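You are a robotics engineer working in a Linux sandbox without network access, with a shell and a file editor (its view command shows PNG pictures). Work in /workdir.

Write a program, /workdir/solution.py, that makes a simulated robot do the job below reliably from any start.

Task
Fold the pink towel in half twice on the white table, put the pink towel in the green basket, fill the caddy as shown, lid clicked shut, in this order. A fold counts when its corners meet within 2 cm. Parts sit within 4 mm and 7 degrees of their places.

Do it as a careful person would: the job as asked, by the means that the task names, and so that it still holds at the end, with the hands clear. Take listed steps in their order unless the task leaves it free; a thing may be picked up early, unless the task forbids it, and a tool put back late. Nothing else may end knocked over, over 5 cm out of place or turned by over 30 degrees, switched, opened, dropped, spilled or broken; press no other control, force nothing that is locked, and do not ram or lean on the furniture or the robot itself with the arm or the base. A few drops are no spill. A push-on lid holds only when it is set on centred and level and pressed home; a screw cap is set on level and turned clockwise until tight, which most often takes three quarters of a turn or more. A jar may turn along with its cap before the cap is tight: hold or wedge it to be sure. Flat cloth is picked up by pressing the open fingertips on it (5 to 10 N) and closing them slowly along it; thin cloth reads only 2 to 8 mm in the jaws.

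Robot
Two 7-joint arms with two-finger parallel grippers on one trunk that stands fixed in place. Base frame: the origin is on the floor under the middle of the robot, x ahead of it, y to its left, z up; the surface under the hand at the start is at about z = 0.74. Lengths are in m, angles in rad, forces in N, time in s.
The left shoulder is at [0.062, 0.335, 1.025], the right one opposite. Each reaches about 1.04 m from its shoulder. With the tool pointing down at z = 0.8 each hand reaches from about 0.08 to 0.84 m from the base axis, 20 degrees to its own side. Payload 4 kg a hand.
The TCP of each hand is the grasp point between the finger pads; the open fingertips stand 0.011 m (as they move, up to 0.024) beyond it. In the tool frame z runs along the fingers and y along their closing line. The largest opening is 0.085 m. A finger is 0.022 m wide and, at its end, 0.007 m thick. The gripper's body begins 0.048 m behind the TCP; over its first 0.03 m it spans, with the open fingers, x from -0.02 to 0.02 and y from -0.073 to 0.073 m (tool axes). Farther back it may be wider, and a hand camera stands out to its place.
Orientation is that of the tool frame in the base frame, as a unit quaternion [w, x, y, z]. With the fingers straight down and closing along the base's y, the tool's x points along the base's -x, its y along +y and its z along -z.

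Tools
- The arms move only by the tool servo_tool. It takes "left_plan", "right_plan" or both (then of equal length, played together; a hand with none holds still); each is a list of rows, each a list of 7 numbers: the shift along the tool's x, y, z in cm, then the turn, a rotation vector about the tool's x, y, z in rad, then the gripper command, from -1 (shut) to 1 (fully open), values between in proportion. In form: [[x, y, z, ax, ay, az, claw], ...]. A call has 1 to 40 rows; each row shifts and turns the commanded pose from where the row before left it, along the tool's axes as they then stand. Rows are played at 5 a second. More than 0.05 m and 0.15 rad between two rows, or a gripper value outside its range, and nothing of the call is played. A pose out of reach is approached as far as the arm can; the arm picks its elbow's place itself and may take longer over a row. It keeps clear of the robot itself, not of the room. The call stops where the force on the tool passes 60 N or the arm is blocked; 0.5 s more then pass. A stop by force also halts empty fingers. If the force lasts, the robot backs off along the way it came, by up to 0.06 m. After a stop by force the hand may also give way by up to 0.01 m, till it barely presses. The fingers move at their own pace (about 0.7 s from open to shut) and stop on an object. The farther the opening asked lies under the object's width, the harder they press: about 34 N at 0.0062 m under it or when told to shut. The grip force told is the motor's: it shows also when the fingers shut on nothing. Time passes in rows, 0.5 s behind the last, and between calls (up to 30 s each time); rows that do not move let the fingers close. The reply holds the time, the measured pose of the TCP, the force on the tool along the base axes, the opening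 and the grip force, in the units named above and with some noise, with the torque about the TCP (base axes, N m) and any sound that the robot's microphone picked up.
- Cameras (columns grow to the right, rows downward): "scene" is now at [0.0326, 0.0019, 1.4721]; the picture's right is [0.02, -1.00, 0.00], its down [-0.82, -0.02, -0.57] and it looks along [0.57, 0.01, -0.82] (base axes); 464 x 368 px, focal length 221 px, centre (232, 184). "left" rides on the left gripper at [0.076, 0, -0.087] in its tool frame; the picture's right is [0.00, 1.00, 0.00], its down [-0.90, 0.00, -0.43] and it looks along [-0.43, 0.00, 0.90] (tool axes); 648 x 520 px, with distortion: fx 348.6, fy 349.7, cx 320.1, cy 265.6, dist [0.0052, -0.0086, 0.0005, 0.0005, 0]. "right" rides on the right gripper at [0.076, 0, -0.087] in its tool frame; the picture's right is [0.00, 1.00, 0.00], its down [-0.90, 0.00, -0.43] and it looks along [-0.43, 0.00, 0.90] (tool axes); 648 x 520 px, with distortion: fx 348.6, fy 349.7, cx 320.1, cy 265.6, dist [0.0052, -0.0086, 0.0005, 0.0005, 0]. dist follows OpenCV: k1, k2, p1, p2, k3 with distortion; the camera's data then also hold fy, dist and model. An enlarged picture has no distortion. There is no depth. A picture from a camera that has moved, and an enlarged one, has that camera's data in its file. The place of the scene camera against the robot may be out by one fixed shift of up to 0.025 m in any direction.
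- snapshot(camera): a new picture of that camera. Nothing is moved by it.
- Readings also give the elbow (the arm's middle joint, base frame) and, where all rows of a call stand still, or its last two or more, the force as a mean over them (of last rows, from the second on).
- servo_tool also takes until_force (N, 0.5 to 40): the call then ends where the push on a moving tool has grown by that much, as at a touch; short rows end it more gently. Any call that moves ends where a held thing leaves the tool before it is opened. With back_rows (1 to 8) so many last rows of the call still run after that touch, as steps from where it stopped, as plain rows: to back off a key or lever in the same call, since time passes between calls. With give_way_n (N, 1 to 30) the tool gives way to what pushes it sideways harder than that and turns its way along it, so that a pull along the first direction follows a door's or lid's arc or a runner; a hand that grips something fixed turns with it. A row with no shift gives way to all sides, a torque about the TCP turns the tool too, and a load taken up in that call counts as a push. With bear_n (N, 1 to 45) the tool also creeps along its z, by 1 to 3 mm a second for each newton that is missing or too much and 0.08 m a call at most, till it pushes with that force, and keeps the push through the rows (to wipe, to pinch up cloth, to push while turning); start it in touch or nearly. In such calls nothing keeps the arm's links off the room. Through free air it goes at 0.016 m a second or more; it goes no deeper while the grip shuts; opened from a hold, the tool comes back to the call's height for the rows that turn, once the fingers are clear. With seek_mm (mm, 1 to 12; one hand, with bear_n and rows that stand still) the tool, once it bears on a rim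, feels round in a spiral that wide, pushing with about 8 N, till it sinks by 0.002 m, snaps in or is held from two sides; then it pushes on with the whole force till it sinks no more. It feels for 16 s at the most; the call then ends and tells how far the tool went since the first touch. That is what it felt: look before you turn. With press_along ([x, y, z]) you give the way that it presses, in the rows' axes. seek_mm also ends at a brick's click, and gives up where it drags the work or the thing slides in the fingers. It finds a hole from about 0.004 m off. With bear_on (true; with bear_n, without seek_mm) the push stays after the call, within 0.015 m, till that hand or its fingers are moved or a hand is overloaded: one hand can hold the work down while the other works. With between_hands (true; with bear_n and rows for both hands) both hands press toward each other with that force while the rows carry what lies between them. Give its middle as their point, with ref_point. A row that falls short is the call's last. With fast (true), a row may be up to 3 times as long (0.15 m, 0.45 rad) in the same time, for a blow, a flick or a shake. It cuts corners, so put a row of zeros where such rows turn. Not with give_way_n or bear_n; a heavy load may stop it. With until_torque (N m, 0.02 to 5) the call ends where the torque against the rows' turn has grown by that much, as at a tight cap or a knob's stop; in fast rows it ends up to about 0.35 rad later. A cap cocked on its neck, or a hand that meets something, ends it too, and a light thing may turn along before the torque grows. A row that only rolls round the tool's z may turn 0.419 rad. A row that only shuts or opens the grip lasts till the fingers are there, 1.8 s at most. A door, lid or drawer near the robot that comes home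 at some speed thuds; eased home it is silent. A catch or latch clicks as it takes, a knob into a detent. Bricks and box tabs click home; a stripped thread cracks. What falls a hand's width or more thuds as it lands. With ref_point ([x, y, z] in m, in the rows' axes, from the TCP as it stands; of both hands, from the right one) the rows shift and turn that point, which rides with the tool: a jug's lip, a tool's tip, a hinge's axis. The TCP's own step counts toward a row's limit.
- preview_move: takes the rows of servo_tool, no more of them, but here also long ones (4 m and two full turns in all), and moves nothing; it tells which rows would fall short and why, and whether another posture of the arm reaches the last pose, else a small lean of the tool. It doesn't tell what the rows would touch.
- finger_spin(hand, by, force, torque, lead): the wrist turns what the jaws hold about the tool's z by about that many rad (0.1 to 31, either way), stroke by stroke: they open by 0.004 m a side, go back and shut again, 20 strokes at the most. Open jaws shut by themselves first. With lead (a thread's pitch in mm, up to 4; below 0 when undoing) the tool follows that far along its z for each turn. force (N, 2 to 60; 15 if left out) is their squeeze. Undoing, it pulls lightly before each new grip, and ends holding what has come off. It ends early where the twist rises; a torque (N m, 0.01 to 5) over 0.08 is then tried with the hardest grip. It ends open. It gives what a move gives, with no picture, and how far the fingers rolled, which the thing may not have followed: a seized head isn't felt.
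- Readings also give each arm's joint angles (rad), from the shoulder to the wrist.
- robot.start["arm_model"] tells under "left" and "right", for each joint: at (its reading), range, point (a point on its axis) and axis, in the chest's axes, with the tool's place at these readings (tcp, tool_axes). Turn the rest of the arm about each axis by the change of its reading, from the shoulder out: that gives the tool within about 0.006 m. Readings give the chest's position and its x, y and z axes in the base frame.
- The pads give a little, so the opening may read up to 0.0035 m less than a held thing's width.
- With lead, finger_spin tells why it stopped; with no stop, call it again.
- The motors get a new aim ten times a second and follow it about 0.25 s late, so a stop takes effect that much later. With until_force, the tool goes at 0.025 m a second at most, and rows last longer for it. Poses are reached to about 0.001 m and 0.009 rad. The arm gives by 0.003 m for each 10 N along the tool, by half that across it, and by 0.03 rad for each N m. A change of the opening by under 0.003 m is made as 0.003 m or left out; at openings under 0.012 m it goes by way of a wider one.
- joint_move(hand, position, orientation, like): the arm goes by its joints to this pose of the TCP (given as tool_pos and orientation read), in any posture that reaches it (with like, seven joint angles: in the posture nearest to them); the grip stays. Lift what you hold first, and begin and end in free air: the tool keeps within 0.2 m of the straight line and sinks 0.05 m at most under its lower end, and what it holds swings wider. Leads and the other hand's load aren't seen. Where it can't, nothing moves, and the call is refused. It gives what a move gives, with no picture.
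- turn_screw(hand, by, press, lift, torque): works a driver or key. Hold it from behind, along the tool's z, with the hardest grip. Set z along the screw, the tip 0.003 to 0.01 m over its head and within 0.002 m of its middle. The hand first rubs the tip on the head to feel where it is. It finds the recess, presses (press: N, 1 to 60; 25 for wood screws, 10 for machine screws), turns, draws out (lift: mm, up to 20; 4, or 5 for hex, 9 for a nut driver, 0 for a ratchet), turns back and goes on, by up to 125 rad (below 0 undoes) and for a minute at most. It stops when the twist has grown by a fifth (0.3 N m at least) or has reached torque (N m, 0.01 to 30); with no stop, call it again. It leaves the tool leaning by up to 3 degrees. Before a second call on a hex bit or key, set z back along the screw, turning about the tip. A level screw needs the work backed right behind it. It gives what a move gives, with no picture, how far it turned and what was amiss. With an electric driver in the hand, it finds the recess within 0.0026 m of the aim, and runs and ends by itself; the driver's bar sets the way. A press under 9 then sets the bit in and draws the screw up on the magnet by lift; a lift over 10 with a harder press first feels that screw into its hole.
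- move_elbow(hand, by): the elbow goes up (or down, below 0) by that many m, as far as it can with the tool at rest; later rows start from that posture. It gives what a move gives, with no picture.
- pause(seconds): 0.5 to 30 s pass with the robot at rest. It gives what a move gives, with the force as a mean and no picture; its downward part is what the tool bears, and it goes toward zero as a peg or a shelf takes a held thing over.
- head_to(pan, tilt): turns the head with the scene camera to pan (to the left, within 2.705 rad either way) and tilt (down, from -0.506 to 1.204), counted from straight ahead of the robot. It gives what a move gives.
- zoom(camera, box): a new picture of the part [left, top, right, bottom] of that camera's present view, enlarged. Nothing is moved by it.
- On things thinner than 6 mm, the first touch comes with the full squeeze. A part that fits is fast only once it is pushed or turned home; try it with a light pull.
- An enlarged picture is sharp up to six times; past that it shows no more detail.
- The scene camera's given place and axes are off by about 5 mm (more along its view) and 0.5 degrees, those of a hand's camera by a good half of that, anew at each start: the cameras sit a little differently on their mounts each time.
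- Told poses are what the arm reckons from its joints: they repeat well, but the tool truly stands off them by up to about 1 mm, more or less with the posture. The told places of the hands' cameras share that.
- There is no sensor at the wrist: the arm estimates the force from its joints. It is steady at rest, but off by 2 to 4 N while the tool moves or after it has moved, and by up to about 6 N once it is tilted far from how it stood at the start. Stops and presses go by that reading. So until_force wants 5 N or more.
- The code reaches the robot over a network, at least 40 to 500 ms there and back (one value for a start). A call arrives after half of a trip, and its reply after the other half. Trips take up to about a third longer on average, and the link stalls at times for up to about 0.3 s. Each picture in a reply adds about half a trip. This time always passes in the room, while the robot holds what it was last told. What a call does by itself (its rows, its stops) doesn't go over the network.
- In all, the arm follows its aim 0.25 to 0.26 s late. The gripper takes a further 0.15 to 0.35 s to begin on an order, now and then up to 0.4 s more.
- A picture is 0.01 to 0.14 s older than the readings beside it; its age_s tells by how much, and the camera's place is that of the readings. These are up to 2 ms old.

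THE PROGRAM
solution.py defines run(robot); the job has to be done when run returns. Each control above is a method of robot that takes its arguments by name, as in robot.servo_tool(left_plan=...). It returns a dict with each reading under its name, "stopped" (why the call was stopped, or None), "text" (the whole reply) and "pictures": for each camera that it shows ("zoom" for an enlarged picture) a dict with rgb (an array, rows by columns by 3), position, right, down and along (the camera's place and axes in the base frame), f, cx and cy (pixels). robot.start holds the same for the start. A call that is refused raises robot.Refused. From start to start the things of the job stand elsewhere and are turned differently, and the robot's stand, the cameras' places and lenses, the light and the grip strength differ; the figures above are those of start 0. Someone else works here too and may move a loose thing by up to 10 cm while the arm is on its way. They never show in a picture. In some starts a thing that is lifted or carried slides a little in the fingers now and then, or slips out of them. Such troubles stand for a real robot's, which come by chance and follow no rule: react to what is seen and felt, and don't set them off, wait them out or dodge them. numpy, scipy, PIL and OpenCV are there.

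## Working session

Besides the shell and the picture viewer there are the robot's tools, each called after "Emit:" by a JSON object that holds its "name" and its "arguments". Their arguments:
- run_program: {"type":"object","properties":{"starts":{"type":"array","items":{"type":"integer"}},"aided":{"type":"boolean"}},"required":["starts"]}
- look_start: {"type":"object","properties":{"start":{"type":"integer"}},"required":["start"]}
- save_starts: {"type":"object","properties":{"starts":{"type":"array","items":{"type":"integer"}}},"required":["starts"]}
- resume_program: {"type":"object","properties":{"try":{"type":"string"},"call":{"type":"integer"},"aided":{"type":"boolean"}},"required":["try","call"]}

Start 0 reads:
time: 0.0
left_tool_pos: [0.5417, 0.0429, 1.0979]
left_orientation: [0.0, 0.0, 1.0, 0.0]
left_force: [0.0, 0.0, 0.0]
left_wrist_torque: [0.0, 0.0, 0.0]
left_opening: 0.0852
left_gripper_force: 0.0
left_joint angles: [0.394, 0.661, -0.368, 0.785, 0.227, 1.724, 2.487]
left_elbow: [0.2989, 0.2369, 1.358]
right_tool_pos: [0.4883, -0.3762, 1.0128]
right_orientation: [0.0, 0.0, 1.0, -0.001]
right_force: [0.0, 0.0, 0.0]
right_wrist_torque: [0.0, 0.0, 0.0]
right_opening: 0.0852
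right_gripper_force: 0.0
right_joint angles: [0.616, 0.463, 1.093, 1.604, -0.419, 1.333, -2.608]
right_elbow: [0.2231, -0.2262, 1.3989]
chest position: [0.0001, 0.0001, 1.0247]
chest axes: [[1.0, 0.0004, 0.0], [-0.0004, 1.0, 0.0], [0.0, 0.0, 1.0]]
head pan, tilt: [0.021, 0.958]
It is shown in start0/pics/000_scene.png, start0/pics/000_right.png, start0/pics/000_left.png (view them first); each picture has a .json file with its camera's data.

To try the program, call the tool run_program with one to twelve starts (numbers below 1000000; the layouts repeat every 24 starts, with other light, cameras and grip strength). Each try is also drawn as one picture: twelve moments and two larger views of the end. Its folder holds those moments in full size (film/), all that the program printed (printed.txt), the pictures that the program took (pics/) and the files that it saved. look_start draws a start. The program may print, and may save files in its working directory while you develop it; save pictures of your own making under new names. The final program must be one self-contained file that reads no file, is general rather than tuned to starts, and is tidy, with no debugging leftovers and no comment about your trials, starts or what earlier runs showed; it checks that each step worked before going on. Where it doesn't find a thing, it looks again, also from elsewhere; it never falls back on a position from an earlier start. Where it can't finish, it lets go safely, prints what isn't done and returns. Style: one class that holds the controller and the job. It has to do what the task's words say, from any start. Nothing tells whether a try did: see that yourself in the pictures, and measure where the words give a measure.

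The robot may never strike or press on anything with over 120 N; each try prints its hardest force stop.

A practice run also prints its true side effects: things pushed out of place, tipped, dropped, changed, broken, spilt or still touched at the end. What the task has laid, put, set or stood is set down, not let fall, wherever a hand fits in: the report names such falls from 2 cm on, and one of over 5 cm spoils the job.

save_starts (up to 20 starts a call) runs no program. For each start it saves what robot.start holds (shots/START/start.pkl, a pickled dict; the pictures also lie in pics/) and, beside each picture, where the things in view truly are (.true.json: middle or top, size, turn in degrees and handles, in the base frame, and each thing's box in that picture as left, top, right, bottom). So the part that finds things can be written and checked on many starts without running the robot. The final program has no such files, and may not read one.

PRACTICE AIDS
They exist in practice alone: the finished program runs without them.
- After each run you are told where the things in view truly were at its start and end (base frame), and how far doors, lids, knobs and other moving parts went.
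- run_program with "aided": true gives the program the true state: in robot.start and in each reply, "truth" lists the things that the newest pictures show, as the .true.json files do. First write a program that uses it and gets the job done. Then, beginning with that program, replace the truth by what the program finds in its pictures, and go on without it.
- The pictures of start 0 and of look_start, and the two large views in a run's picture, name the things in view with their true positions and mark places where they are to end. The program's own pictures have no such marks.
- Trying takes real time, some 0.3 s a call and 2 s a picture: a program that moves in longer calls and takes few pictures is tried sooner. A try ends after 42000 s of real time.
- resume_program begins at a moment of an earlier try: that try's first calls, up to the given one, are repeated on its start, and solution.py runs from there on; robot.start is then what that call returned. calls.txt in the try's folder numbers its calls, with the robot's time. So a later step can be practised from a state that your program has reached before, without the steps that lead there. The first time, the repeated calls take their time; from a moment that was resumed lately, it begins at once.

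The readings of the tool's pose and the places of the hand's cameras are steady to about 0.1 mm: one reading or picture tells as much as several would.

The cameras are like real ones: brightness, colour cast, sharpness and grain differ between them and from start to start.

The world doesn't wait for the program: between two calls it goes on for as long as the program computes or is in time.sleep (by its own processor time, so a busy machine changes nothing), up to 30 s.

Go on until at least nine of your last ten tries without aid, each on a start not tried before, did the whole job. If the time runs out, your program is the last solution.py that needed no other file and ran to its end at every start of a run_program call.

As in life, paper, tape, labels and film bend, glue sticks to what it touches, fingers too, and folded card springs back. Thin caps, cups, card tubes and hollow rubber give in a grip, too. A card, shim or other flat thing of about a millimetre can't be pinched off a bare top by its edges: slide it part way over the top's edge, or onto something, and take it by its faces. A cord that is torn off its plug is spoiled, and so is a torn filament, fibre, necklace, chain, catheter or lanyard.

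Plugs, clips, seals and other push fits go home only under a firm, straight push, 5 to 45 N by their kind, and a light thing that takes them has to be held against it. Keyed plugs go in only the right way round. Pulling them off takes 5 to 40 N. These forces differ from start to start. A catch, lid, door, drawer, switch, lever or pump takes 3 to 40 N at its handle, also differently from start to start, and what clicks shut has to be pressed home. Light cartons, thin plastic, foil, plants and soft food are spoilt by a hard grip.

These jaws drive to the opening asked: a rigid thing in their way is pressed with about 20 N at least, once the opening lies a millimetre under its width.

```bash
cd /workdir; ls -laR . | head -50; cat start0/pics/*.json; nproc; free -g; python3 -c "import cv2, scipy, numpy, sys; print(cv2.__version__, scipy.__version__, numpy.__version__, sys.version)"
```

```text
.:
total 16
drwxr-xr-x  4 agent agent 4096 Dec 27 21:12 .
drwxr-xr-x 22 root  root  4096 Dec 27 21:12 ..
drwxr-xr-x  2 agent agent 4096 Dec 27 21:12 pics
drwxr-xr-x  3 agent agent 4096 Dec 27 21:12 start0

./pics:
total 8
drwxr-xr-x 2 agent agent 4096 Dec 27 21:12 .
drwxr-xr-x 4 agent agent 4096 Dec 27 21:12 ..

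./start0:
total 12
drwxr-xr-x 3 agent agent 4096 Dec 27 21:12 .
drwxr-xr-x 4 agent agent 4096 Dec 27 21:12 ..
drwxr-xr-x 2 agent agent 4096 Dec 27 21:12 pics

./start0/pics:
total 1280
drwxr-xr-x 2 agent agent   4096 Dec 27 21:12 .
drwxr-xr-x 3 agent agent   4096 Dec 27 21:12 ..
-rw-r--r-- 1 agent agent    271 Jan  1  1970 000_left.json
-rw-r--r-- 1 agent agent 515706 Jan  1  1970 000_left.png
-rw-r--r-- 1 agent agent    274 Jan  1  1970 000_right.json
-rw-r--r-- 1 agent agent 477293 Jan  1  1970 000_right.png
-rw-r--r-- 1 agent agent    198 Jan  1  1970 000_scene.json
-rw-r--r-- 1 agent agent 294330 Jan  1  1970 000_scene.png
{"position": [0.4648, 0.0426, 1.1852], "right": [0.0004, 1.0, 0.0], "down": [0.9026, -0.0003, 0.4305], "along": [0.4305, -0.0001, -0.9026], "f": 348.6, "cx": 320.1, "cy": 265.6, "fy": 349.7, "dist": [0.0052, -0.0086, 0.0005, 0.0005, 0], "model": "radial", "age_s": 0.036}{"position": [0.411, -0.3755, 1.0995], "right": [0.0004, 1.0, -0.0023], "down": [0.9024, 0.0007, 0.4308], "along": [0.4308, -0.0022, -0.9024], "f": 348.6, "cx": 320.1, "cy": 265.6, "fy": 349.7, "dist": [0.0052, -0.0086, 0.0005, 0.0005, 0], "model": "radial", "age_s": 0.028}{"position": [0.0326, 0.0019, 1.4721], "right": [0.0216, -0.9998, 0.0], "down": [-0.8182, -0.0177, -0.5747], "along": [0.5746, 0.0124, -0.8184], "f": 220.8, "cx": 232.0, "cy": 184.0, "age_s": 0.031}2
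               total        used        free      shared  buff/cache   available
Mem:               3           0           3           0           0           3
Swap:              0           0           0
4.12.0 1.16.1 2.3.5 3.13.15 (main, Aug  5 2026, 12:25:43) [GCC 15.3.0]
```

View /workdir/start0/pics/000_scene.png

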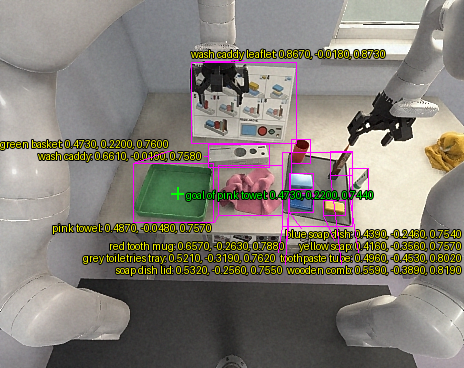

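View /workdir/start0/pics/000_right.png

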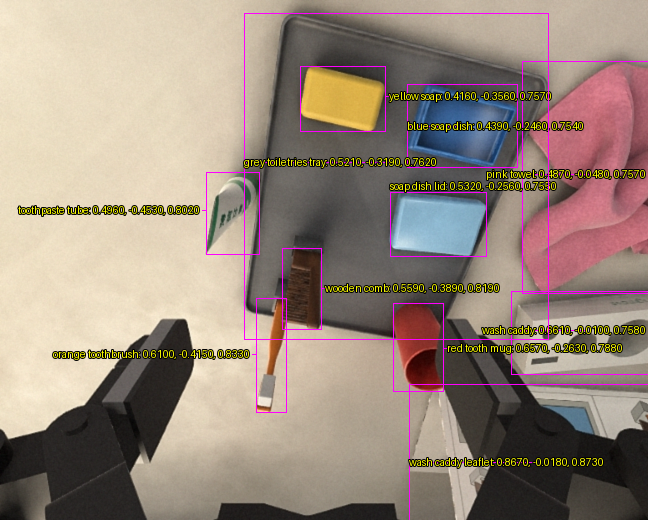

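View /workdir/start0/pics/000_left.png

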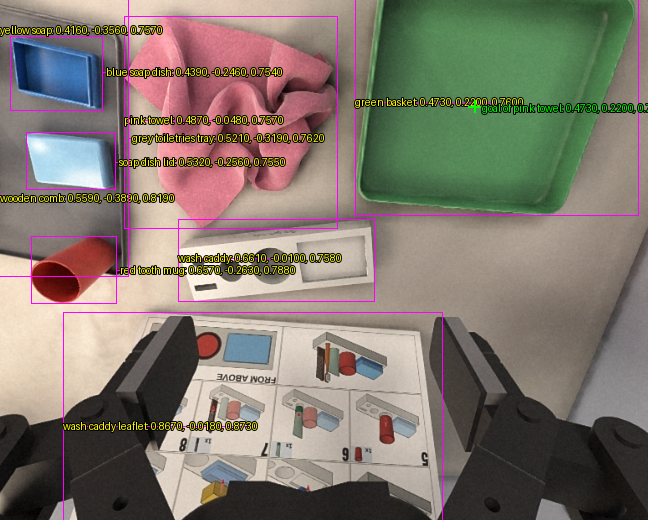

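Emit:
{"name": "save_starts", "arguments": {"starts": [0,1,2,3,4,5,6,7,8,9,10,11]}}

```text
shots/0: start.pkl, pics/000_scene.true.json, pics/000_right.true.json, pics/000_left.true.json
shots/1: start.pkl, pics/000_scene.true.json, pics/000_right.true.json, pics/000_left.true.json
shots/2: start.pkl, pics/000_scene.true.json, pics/000_right.true.json, pics/000_left.true.json
shots/3: start.pkl, pics/000_scene.true.json, pics/000_right.true.json, pics/000_left.true.json
shots/4: start.pkl, pics/000_scene.true.json, pics/000_right.true.json, pics/000_left.true.json
shots/5: start.pkl, pics/000_scene.true.json, pics/000_right.true.json, pics/000_left.true.json
shots/6: start.pkl, pics/000_scene.true.json, pics/000_right.true.json, pics/000_left.true.json
shots/7: start.pkl, pics/000_scene.true.json, pics/000_right.true.json, pics/000_left.true.json
shots/8: start.pkl, pics/000_scene.true.json, pics/000_right.true.json, pics/000_left.true.json
shots/9: start.pkl, pics/000_scene.true.json, pics/000_right.true.json, pics/000_left.true.json
shots/10: start.pkl, pics/000_scene.true.json, pics/000_right.true.json, pics/000_left.true.json
shots/11: start.pkl, pics/000_scene.true.json, pics/000_right.true.json, pics/000_left.true.json
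```

Emit:
{"name": "save_starts", "arguments": {"starts": [12,13,14,15,16,17,18,19,20,21,22,23]}}

```text
shots/12: start.pkl, pics/000_scene.true.json, pics/000_right.true.json, pics/000_left.true.json
shots/13: start.pkl, pics/000_scene.true.json, pics/000_right.true.json, pics/000_left.true.json
shots/14: start.pkl, pics/000_scene.true.json, pics/000_right.true.json, pics/000_left.true.json
shots/15: start.pkl, pics/000_scene.true.json, pics/000_right.true.json, pics/000_left.true.json
shots/16: start.pkl, pics/000_scene.true.json, pics/000_right.true.json, pics/000_left.true.json
shots/17: start.pkl, pics/000_scene.true.json, pics/000_right.true.json, pics/000_left.true.json
shots/18: start.pkl, pics/000_scene.true.json, pics/000_right.true.json, pics/000_left.true.json
shots/19: start.pkl, pics/000_scene.true.json, pics/000_right.true.json, pics/000_left.true.json
shots/20: start.pkl, pics/000_scene.true.json, pics/000_right.true.json, pics/000_left.true.json
shots/21: start.pkl, pics/000_scene.true.json, pics/000_right.true.json, pics/000_left.true.json
shots/22: start.pkl, pics/000_scene.true.json, pics/000_right.true.json, pics/000_left.true.json
shots/23: start.pkl, pics/000_scene.true.json, pics/000_right.true.json, pics/000_left.true.json
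```

```bash
cd /workdir; ls -R shots/0; cat shots/0/pics/000_scene.true.json; echo; python3 -c "
import pickle
s=pickle.load(open('shots/0/start.pkl','rb'))
for k,v in s.items():
    if k=='pictures':
        for c,p in v.items(): print(c,{a:(b if a!='rgb' else b.shape) for a,b in p.items()})
    else: print(k,repr(v))
"
```

```text
shots/0:
pics
start.pkl

shots/0/pics:
000_left.json
000_left.png
000_left.true.json
000_right.json
000_right.png
000_right.true.json
000_scene.json
000_scene.png
000_scene.true.json
{"time_s": 0.0, "things": [{"name": "pink towel", "centre": [0.487, -0.048, 0.757], "corners": [[0.418, 0.044, 0.744], [0.443, -0.177, 0.743], [0.621, -0.115, 0.744], [0.47, 0.061, 0.743]], "top_z": 0.801, "own_corners": [[0.515, -0.036, 0.743], [0.418, 0.044, 0.744], [0.443, -0.177, 0.743], [0.621, -0.115, 0.744]], "lies_open": 0.42, "box": [218, 165, 282, 215]}, {"name": "white table", "top": [0.73, -0.31, 0.74], "size": [1.58, 0.8], "yaw": -90.0}, {"name": "green basket", "top": [0.473, 0.22, 0.744], "size": [0.244, 0.214], "yaw": -94.0}, {"name": "wash caddy", "centre": [0.661, -0.01, 0.758], "size": [0.248, 0.078, 0.036], "yaw": -83.0, "tilt": 0, "foot_top_z": [0.74, 0.776], "box": [208, 144, 269, 167]}, {"name": "blue soap dish", "centre": [0.439, -0.246, 0.754], "size": [0.085, 0.056, 0.02], "yaw": -102.0, "tilt": 0, "foot_top_z": [0.744, 0.763], "box": [289, 193, 313, 212]}, {"name": "yellow soap", "centre": [0.416, -0.356, 0.757], "size": [0.068, 0.04, 0.027], "yaw": -102.0, "tilt": 0, "foot_top_z": [0.744, 0.771], "box": [323, 200, 345, 215]}, {"name": "red tooth mug", "centre": [0.657, -0.263, 0.788], "size": [0.057, 0.057, 0.088], "yaw": 134.0, "tilt": 0, "foot_top_z": [0.744, 0.832], "box": [291, 139, 310, 163]}, {"name": "toothpaste tube", "centre":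 [0.496, -0.453, 0.802], "size": [0.045, 0.03, 0.124], "yaw": -17.0, "tilt": 0, "foot_top_z": [0.74, 0.864], "box": [349, 168, 368, 195]}, {"name": "wooden comb", "centre": [0.559, -0.389, 0.819], "size": [0.028, 0.006, 0.15], "yaw": -102.0, "tilt": 1, "foot_top_z": [0.744, 0.894], "box": [330, 151, 352, 175]}, {"name": "orange toothbrush", "centre": [0.61, -0.415, 0.833], "size": [0.013, 0.018, 0.178], "yaw": -102.0, "tilt": 0, "foot_top_z": [0.744, 0.922]}, {"name": "soap dish lid", "centre": [0.532, -0.256, 0.755], "size": [0.085, 0.056, 0.023], "yaw": -96.0, "tilt": 0, "foot_top_z": [0.744, 0.767], "box": [289, 173, 313, 189]}, {"name": "grey toiletries tray", "centre": [0.521, -0.319, 0.762], "size": [0.24, 0.3, 0.044], "yaw": -102.0, "tilt": 0, "foot_top_z": [0.74, 0.784], "box": [282, 152, 352, 226]}, {"name": "green basket", "centre": [0.473, 0.22, 0.76], "size": [0.25, 0.22, 0.04], "yaw": -94.0, "tilt": 0, "foot_top_z": [0.74, 0.78], "box": [133, 163, 213, 222]}, {"name": "wash caddy leaflet", "centre": [0.867, -0.018, 0.873], "size": [0.42, 0.193, 0.265], "yaw": -95.0, "tilt": 0, "foot_top_z": [0.74, 1.005], "box": [191, 62, 296, 143]}]}
stopped None
text 'time: 0.0\nleft_tool_pos: [0.5417, 0.0429, 1.0979]\nleft_orientation: [0.0, 0.0, 1.0, 0.0]\nleft_force: [0.0, 0.0, 0.0]\nleft_wrist_torque: [0.0, 0.0, 0.0]\nleft_opening: 0.0852\nleft_gripper_force: 0.0\nleft_joint angles: [0.394, 0.661, -0.368, 0.785, 0.227, 1.724, 2.487]\nleft_elbow: [0.2989, 0.2369, 1.358]\nright_tool_pos: [0.4883, -0.3762, 1.0128]\nright_orientation: [0.0, 0.0, 1.0, -0.001]\nright_force: [0.0, 0.0, 0.0]\nright_wrist_torque: [0.0, 0.0, 0.0]\nright_opening: 0.0852\nright_gripper_force: 0.0\nright_joint angles: [0.616, 0.463, 1.093, 1.604, -0.419, 1.333, -2.608]\nright_elbow: [0.2231, -0.2262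, 1.3989]\nchest position: [0.0001, 0.0001, 1.0247]\nchest axes: [[1.0, 0.0004, 0.0], [-0.0004, 1.0, 0.0], [0.0, 0.0, 1.0]]\nhead pan, tilt: [0.021, 0.958]'
time 0.0
left_tool_pos [0.5417, 0.0429, 1.0979]
left_orientation [0.0, 0.0, 1.0, 0.0]
left_force [0.0, 0.0, 0.0]
left_wrist_torque [0.0, 0.0, 0.0]
left_opening 0.0852
left_gripper_force 0.0
left_joint angles [0.394, 0.661, -0.368, 0.785, 0.227, 1.724, 2.487]
left_elbow [0.2989, 0.2369, 1.358]
right_tool_pos [0.4883, -0.3762, 1.0128]
right_orientation [0.0, 0.0, 1.0, -0.001]
right_force [0.0, 0.0, 0.0]
right_wrist_torque [0.0, 0.0, 0.0]
right_opening 0.0852
right_gripper_force 0.0
right_joint angles [0.616, 0.463, 1.093, 1.604, -0.419, 1.333, -2.608]
right_elbow [0.2231, -0.2262, 1.3989]
chest position [0.0001, 0.0001, 1.0247]
chest axes [[1.0, 0.0004, 0.0], [-0.0004, 1.0, 0.0], [0.0, 0.0, 1.0]]
head pan, tilt [0.021, 0.958]
scene {'position': array([0.0326, 0.0019, 1.4721]), 'right': array([ 0.0216, -0.9998,  0.    ]), 'down': array([-0.8182, -0.0177, -0.5747]), 'along': array([ 0.5746,  0.0124, -0.8184]), 'f': 220.8, 'cx': 232.0, 'cy': 184.0, 'age_s': 0.031, 'rgb': (368, 464, 3)}
right {'position': array([ 0.411 , -0.3755,  1.0995]), 'right': array([ 4.0e-04,  1.0e+00, -2.3e-03]), 'down': array([9.024e-01, 7.000e-04, 4.308e-01]), 'along': array([ 0.4308, -0.0022, -0.9024]), 'f': 348.6, 'cx': 320.1, 'cy': 265.6, 'fy': 349.7, 'dist': array([ 0.0052, -0.0086,  0.0005,  0.0005,  0.    ]), 'model': 'radial', 'age_s': 0.028, 'rgb': (520, 648, 3)}
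left {'position': array([0.4648, 0.0426, 1.1852]), 'right': array([4.e-04, 1.e+00, 0.e+00]), 'down': array([ 9.026e-01, -3.000e-04,  4.305e-01]), 'along': array([ 4.305e-01, -1.000e-04, -9.026e-01]), 'f': 348.6, 'cx': 320.1, 'cy': 265.6, 'fy': 349.7, 'dist': array([ 0.0052, -0.0086,  0.0005,  0.0005,  0.    ]), 'model': 'radial', 'age_s': 0.036, 'rgb': (520, 648, 3)}
arm_model {'left': {'at': [0.3941, 0.66218, -0.36879, 0.7854, 0.22619, 1.72439, 2.48709], 'range': [[-3.05433, 3.05433], [-2.19911, 2.19911], [-3.05433, 3.05433], [0.03491, 2.53073], [-3.05433, 3.05433], [-2.04204, 2.04204], [-3.05433, 3.05433]], 'point': [[0.06, 0.33, -0.1284], [0.0621, 0.335, 0.0], [0.1839, 0.2912, 0.1659], [0.2994, 0.2367, 0.3332], [0.4589, 0.1065, 0.3664], [0.5418, 0.0426, 0.3825], [0.5416, 0.0425, 0.215]], 'axis': [[0.0, 0.0, -1.0], [0.3839, 0.9234, 0.0], [0.5677, -0.2361, 0.7887], [0.6206, 0.7522, -0.2216], [0.7839, -0.602, 0.1521], [0.6091, 0.7931, 0.0], [-0.0007, 0.0005, -1.0]], 'slides': [False, False, False, False, False, False, False], 'tcp': [0.5415, 0.0426, 0.073], 'tool_axes': [[-1.0, 0.0004, 0.0007], [0.0004, 1.0, 0.0005], [-0.0007, 0.0005, -1.0]]}, 'right': {'at': [0.61575, 0.46304, 1.09293, 1.60343, -0.4187, 1.33326, -2.6077], 'range': [[-3.05433, 3.05433], [-2.19911, 2.19911], [-3.05433, 3.05433], [0.03491, 2.53073], [-3.05433, 3.05433], [-2.04204, 2.04204], [-3.05433, 3.05433]], 'point': [[0.06, -0.33, -0.1284], [0.0631, -0.3344, 0.0], [0.1435, -0.2853, 0.1882], [0.2227, -0.2257, 0.3739], [0.3994, -0.3236, 0.3225], [0.4881, -0.376, 0.2976], [0.4882, -0.3761, 0.1302]], 'axis': [[0.0, 0.0, 1.0], [-0.5776, 0.8163, 0.0], [-0.3646, -0.258, -0.8947], [0.3829, 0.8343, -0.3967], [-0.8364, 0.4954, 0.2346], [0.5093, 0.8606, -0.0016], [0.0002, 0.0017, 1.0]], 'slides': [False, False,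 False, False, False, False, False], 'tcp': [0.4882, -0.3763, -0.0119], 'tool_axes': [[-1.0, 0.0004, 0.0002], [0.0004, 1.0, -0.0017], [-0.0002, -0.0017, -1.0]]}}
```

```bash
cd /workdir; mkdir -p tmp; cat > tmp/mont.py <<'E'
import sys, cv2, numpy as np
def mont(ims, cols, out=None, w=None, labels=None):
    ims=[cv2.imread(i) if isinstance(i,str) else i for i in ims]
    if w: ims=[cv2.resize(i,(w,int(i.shape[0]*w/i.shape[1])),interpolation=cv2.INTER_AREA if w<i.shape[1] else cv2.INTER_CUBIC) for i in ims]
    H=max(i.shape[0] for i in ims); W=max(i.shape[1] for i in ims)
    rows=(len(ims)+cols-1)//cols
    o=np.zeros((H*rows,W*cols,3),np.uint8)
    for k,i in enumerate(ims):
        if i.ndim==2: i=cv2.cvtColor(i,cv2.COLOR_GRAY2BGR)
        r,c=divmod(k,cols); o[r*H:r*H+i.shape[0],c*W:c*W+i.shape[1]]=i
        if labels: cv2.putText(o,str(labels[k]),(c*W+4,r*H+18),cv2.FONT_HERSHEY_SIMPLEX,0.6,(0,255,255),2)
    if out: cv2.imwrite(out,o)
    return o
if __name__=='__main__':
    out=sys.argv[1]; cols=int(sys.argv[2]); w=int(sys.argv[3])
    mont(sys.argv[4:],cols,out,w,[s.split('/')[-1][:-4] for s in sys.argv[4:]])
E
python3 -c "
import sys; sys.path.insert(0,'tmp')
from mont import *
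mont([f'shots/{i}/pics/000_scene.png' for i in range(12)],4,'tmp/a.png',labels=range(12))
mont([f'shots/{i}/pics/000_scene.png' for i in range(12,24)],4,'tmp/b.png',labels=range(12,24))
"
python3 - <<'E'
import json
for i in range(24):
    d={}
    for c in ['scene','left','right']:
        for t in json.load(open(f'/workdir/shots/{i}/pics/000_{c}.true.json'))['things']:
            if 'centre' in t or 'table' in t['name']: d[t['name']]=t
    print('---',i)
    if i<6:
      for n,t in d.items():
        print('  ',n,t.get('centre',t.get('top')),t.get('size'),t.get('yaw'),t.get('lies_open',''),t.get('foot_top_z',''))
    else: print(list(d))
E
```

```text
--- 0
   pink towel [0.487, -0.048, 0.757] None None 0.42 
   white table [0.73, -0.31, 0.74] [1.58, 0.8] -90.0  
   wash caddy [0.661, -0.01, 0.758] [0.248, 0.078, 0.036] -83.0  [0.74, 0.776]
   blue soap dish [0.439, -0.246, 0.754] [0.085, 0.056, 0.02] -102.0  [0.744, 0.763]
   yellow soap [0.416, -0.356, 0.757] [0.068, 0.04, 0.027] -102.0  [0.744, 0.771]
   red tooth mug [0.657, -0.263, 0.788] [0.057, 0.057, 0.088] 134.0  [0.744, 0.832]
   toothpaste tube [0.496, -0.453, 0.802] [0.045, 0.03, 0.124] -17.0  [0.74, 0.864]
   wooden comb [0.559, -0.389, 0.819] [0.028, 0.006, 0.15] -102.0  [0.744, 0.894]
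   orange toothbrush [0.61, -0.415, 0.833] [0.013, 0.018, 0.178] -102.0  [0.744, 0.922]
   soap dish lid [0.532, -0.256, 0.755] [0.085, 0.056, 0.023] -96.0  [0.744, 0.767]
   grey toiletries tray [0.521, -0.319, 0.762] [0.24, 0.3, 0.044] -102.0  [0.74, 0.784]
   green basket [0.473, 0.22, 0.76] [0.25, 0.22, 0.04] -94.0  [0.74, 0.78]
   wash caddy leaflet [0.867, -0.018, 0.873] [0.42, 0.193, 0.265] -95.0  [0.74, 1.005]
--- 1
   pink towel [0.495, 0.018, 0.767] None None 0.38 
   white table [0.73, -0.31, 0.74] [1.58, 0.8] -90.0  
   wash caddy [0.582, -0.064, 0.758] [0.248, 0.078, 0.036] -56.0  [0.74, 0.776]
   blue soap dish [0.448, -0.282, 0.754] [0.085, 0.056, 0.02] -103.0  [0.744, 0.763]
   yellow soap [0.423, -0.392, 0.757] [0.068, 0.04, 0.027] -103.0  [0.744, 0.771]
   red tooth mug [0.645, -0.296, 0.788] [0.057, 0.057, 0.088] 26.0  [0.744, 0.832]
   toothpaste tube [0.569, -0.382, 0.806] [0.045, 0.03, 0.124] 164.0  [0.744, 0.868]
   wooden comb [0.568, -0.426, 0.819] [0.028, 0.006, 0.15] -103.0  [0.744, 0.894]
   orange toothbrush [0.617, -0.453, 0.833] [0.013, 0.018, 0.178] -103.0  [0.744, 0.922]
   soap dish lid [0.536, -0.302, 0.755] [0.085, 0.056, 0.023] -103.0  [0.744, 0.767]
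   grey toiletries tray [0.529, -0.356, 0.762] [0.24, 0.3, 0.044] -103.0  [0.74, 0.784]
   green basket [0.479, 0.34, 0.76] [0.25, 0.22, 0.04] -94.0  [0.74, 0.78]
--- 2
   pink towel [0.428, 0.13, 0.759] None None 0.36 
   white table [0.68, -0.21, 0.74] [1.58, 0.8] -90.0  
   wash caddy [0.575, 0.121, 0.758] [0.248, 0.078, 0.036] 108.0  [0.74, 0.776]
   blue soap dish [0.354, -0.225, 0.754] [0.085, 0.056, 0.02] -86.0  [0.744, 0.763]
   yellow soap [0.362, -0.337, 0.757] [0.068, 0.04, 0.027] -86.0  [0.744, 0.771]
   red tooth mug [0.557, -0.218, 0.788] [0.057, 0.057, 0.088] -50.0  [0.744, 0.832]
   toothpaste tube [0.573, -0.073, 0.802] [0.045, 0.03, 0.124] 82.0  [0.74, 0.864]
   wooden comb [0.51, -0.33, 0.819] [0.028, 0.006, 0.15] -86.0  [0.744, 0.894]
   orange toothbrush [0.565, -0.341, 0.833] [0.013, 0.018, 0.178] -86.0  [0.744, 0.922]
   soap dish lid [0.45, -0.239, 0.755] [0.085, 0.056, 0.023] -166.0  [0.744, 0.767]
   grey toiletries tray [0.453, -0.273, 0.762] [0.24, 0.3, 0.044] -86.0  [0.74, 0.784]
   green basket [0.424, 0.423, 0.76] [0.25, 0.22, 0.04] -99.0  [0.74, 0.78]
--- 3
   pink towel [0.555, 0.229, 0.773] None None 0.38 
   white table [0.78, -0.11, 0.74] [1.58, 0.8] -90.0  
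   wash caddy [0.633, 0.239, 0.758] [0.248, 0.078, 0.036] -142.0  [0.74, 0.776]
   blue soap dish [0.451, -0.083, 0.754] [0.085, 0.056, 0.02] -87.0  [0.744, 0.763]
   yellow soap [0.458, -0.196, 0.757] [0.068, 0.04, 0.027] -87.0  [0.744, 0.771]
   red tooth mug [0.59, 0.034, 0.784] [0.057, 0.057, 0.088] 170.0  [0.74, 0.828]
   toothpaste tube [0.521, -0.236, 0.806] [0.045, 0.03, 0.124] 159.0  [0.744, 0.868]
   wooden comb [0.606, -0.189, 0.819] [0.028, 0.006, 0.15] -87.0  [0.744, 0.894]
   orange toothbrush [0.661, -0.2, 0.833] [0.013, 0.018, 0.178] -87.0  [0.744, 0.922]
   soap dish lid [0.566, -0.083, 0.755] [0.085, 0.056, 0.023] 63.0  [0.744, 0.767]
   grey toiletries tray [0.549, -0.132, 0.762] [0.24, 0.3, 0.044] -87.0  [0.74, 0.784]
   green basket [0.515, 0.506, 0.76] [0.25, 0.22, 0.04] -96.0  [0.74, 0.78]
   wash caddy leaflet [0.89, 0.142, 0.873] [0.42, 0.193, 0.265] -92.0  [0.74, 1.005]
--- 4
   pink towel [0.468, -0.026, 0.763] None None 0.42 
   white table [0.73, -0.31, 0.74] [1.58, 0.8] -90.0  
   wash caddy [0.599, -0.046, 0.758] [0.248, 0.078, 0.036] -1.0  [0.74, 0.776]
   blue soap dish [0.432, -0.229, 0.754] [0.085, 0.056, 0.02] -84.0  [0.744, 0.763]
   yellow soap [0.444, -0.342, 0.757] [0.068, 0.04, 0.027] -84.0  [0.744, 0.771]
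   red tooth mug [0.64, -0.269, 0.788] [0.057, 0.057, 0.088] 175.0  [0.744, 0.832]
   toothpaste tube [0.537, -0.351, 0.806] [0.045, 0.03, 0.124] 89.0  [0.744, 0.868]
   wooden comb [0.592, -0.327, 0.819] [0.028, 0.006, 0.15] -84.0  [0.744, 0.894]
   orange toothbrush [0.647, -0.336, 0.833] [0.013, 0.018, 0.178] -84.0  [0.744, 0.922]
   soap dish lid [0.522, -0.245, 0.755] [0.085, 0.056, 0.023] -164.0  [0.744, 0.767]
   green basket [0.473, 0.264, 0.76] [0.25, 0.22, 0.04] -97.0  [0.74, 0.78]
   grey toiletries tray [0.532, -0.273, 0.762] [0.24, 0.3, 0.044] -84.0  [0.74, 0.784]
--- 5
   pink towel [0.417, -0.001, 0.76] None None 0.41 
   white table [0.63, -0.26, 0.74] [1.58, 0.8] -90.0  
   wash caddy [0.557, 0.036, 0.758] [0.248, 0.078, 0.036] -97.0  [0.74, 0.776]
   blue soap dish [0.344, -0.21, 0.754] [0.085, 0.056, 0.02] -101.0  [0.744, 0.763]
   yellow soap [0.322, -0.321, 0.757] [0.068, 0.04, 0.027] -101.0  [0.744, 0.771]
   red tooth mug [0.526, -0.246, 0.788] [0.057, 0.057, 0.088] -101.0  [0.744, 0.832]
   toothpaste tube [0.421, -0.308, 0.806] [0.045, 0.03, 0.124] -86.0  [0.744, 0.868]
   wooden comb [0.468, -0.351, 0.819] [0.028, 0.006, 0.15] -101.0  [0.744, 0.894]
   orange toothbrush [0.518, -0.377, 0.833] [0.013, 0.018, 0.178] -101.0  [0.744, 0.922]
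   soap dish lid [0.433, -0.227, 0.755] [0.085, 0.056, 0.023] -101.0  [0.744, 0.767]
   grey toiletries tray [0.427, -0.282, 0.762] [0.24, 0.3, 0.044] -101.0  [0.74, 0.784]
   wash caddy leaflet [0.733, 0.007, 0.873] [0.42, 0.193, 0.265] -92.0  [0.74, 1.005]
   green basket [0.392, 0.378, 0.76] [0.25, 0.22, 0.04] -89.0  [0.74, 0.78]
--- 6
['pink towel', 'white table', 'wash caddy', 'blue soap dish', 'yellow soap', 'red tooth mug', 'toothpaste tube', 'wooden comb', 'orange toothbrush', 'soap dish lid', 'grey toiletries tray', 'green basket']
--- 7
['pink towel', 'white table', 'wash caddy', 'blue soap dish', 'yellow soap', 'red tooth mug', 'toothpaste tube', 'wooden comb', 'orange toothbrush', 'soap dish lid', 'grey toiletries tray', 'green basket', 'wash caddy leaflet']
--- 8
['pink towel', 'white table', 'wash caddy', 'blue soap dish', 'yellow soap', 'red tooth mug', 'toothpaste tube', 'wooden comb', 'orange toothbrush', 'soap dish lid', 'grey toiletries tray', 'green basket']
--- 9
['pink towel', 'white table', 'wash caddy', 'blue soap dish', 'yellow soap', 'red tooth mug', 'toothpaste tube', 'wooden comb', 'orange toothbrush', 'soap dish lid', 'grey toiletries tray', 'green basket']
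--- 10
['pink towel', 'white table', 'wash caddy', 'blue soap dish', 'yellow soap', 'red tooth mug', 'toothpaste tube', 'wooden comb', 'orange toothbrush', 'soap dish lid', 'grey toiletries tray', 'green basket']
--- 11
['pink towel', 'white table', 'wash caddy', 'blue soap dish', 'yellow soap', 'red tooth mug', 'toothpaste tube', 'wooden comb', 'orange toothbrush', 'soap dish lid', 'grey toiletries tray', 'green basket', 'wash caddy leaflet']
--- 12
['pink towel', 'white table', 'wash caddy', 'blue soap dish', 'yellow soap', 'red tooth mug', 'toothpaste tube', 'wooden comb', 'orange toothbrush', 'soap dish lid', 'grey toiletries tray', 'green basket', 'wash caddy leaflet']
--- 13
['pink towel', 'white table', 'wash caddy', 'blue soap dish', 'yellow soap', 'red tooth mug', 'toothpaste tube', 'wooden comb', 'orange toothbrush', 'soap dish lid', 'green basket', 'grey toiletries tray']
--- 14
['pink towel', 'white table', 'wash caddy', 'blue soap dish', 'yellow soap', 'red tooth mug', 'toothpaste tube', 'wooden comb', 'orange toothbrush', 'soap dish lid', 'grey toiletries tray', 'green basket']
--- 15
['pink towel', 'white table', 'wash caddy', 'blue soap dish', 'yellow soap', 'red tooth mug', 'toothpaste tube', 'wooden comb', 'orange toothbrush', 'soap dish lid', 'grey toiletries tray', 'green basket', 'wash caddy leaflet']
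--- 16
['pink towel', 'white table', 'wash caddy', 'blue soap dish', 'yellow soap', 'red tooth mug', 'toothpaste tube', 'wooden comb', 'orange toothbrush', 'soap dish lid', 'grey toiletries tray', 'green basket', 'wash caddy leaflet']
--- 17
['pink towel', 'white table', 'wash caddy', 'blue soap dish', 'yellow soap', 'red tooth mug', 'toothpaste tube', 'wooden comb', 'orange toothbrush', 'soap dish lid', 'green basket', 'grey toiletries tray']
--- 18
['pink towel', 'white table', 'wash caddy', 'blue soap dish', 'yellow soap', 'red tooth mug', 'toothpaste tube', 'wooden comb', 'orange toothbrush', 'soap dish lid', 'green basket', 'grey toiletries tray']
--- 19
['pink towel', 'white table', 'wash caddy', 'blue soap dish', 'yellow soap', 'red tooth mug', 'toothpaste tube', 'wooden comb', 'orange toothbrush', 'soap dish lid', 'grey toiletries tray', 'green basket']
--- 20
['pink towel', 'white table', 'wash caddy', 'blue soap dish', 'yellow soap', 'red tooth mug', 'toothpaste tube', 'wooden comb', 'orange toothbrush', 'soap dish lid', 'grey toiletries tray', 'green basket']
--- 21
['pink towel', 'white table', 'wash caddy', 'blue soap dish', 'yellow soap', 'red tooth mug', 'toothpaste tube', 'wooden comb', 'orange toothbrush', 'soap dish lid', 'green basket', 'grey toiletries tray']
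--- 22
['pink towel', 'white table', 'wash caddy', 'blue soap dish', 'yellow soap', 'red tooth mug', 'toothpaste tube', 'wooden comb', 'orange toothbrush', 'soap dish lid', 'grey toiletries tray', 'green basket']
--- 23
['pink towel', 'white table', 'wash caddy', 'blue soap dish', 'yellow soap', 'red tooth mug', 'toothpaste tube', 'wooden comb', 'orange toothbrush', 'soap dish lid', 'grey toiletries tray', 'green basket', 'wash caddy leaflet']
```

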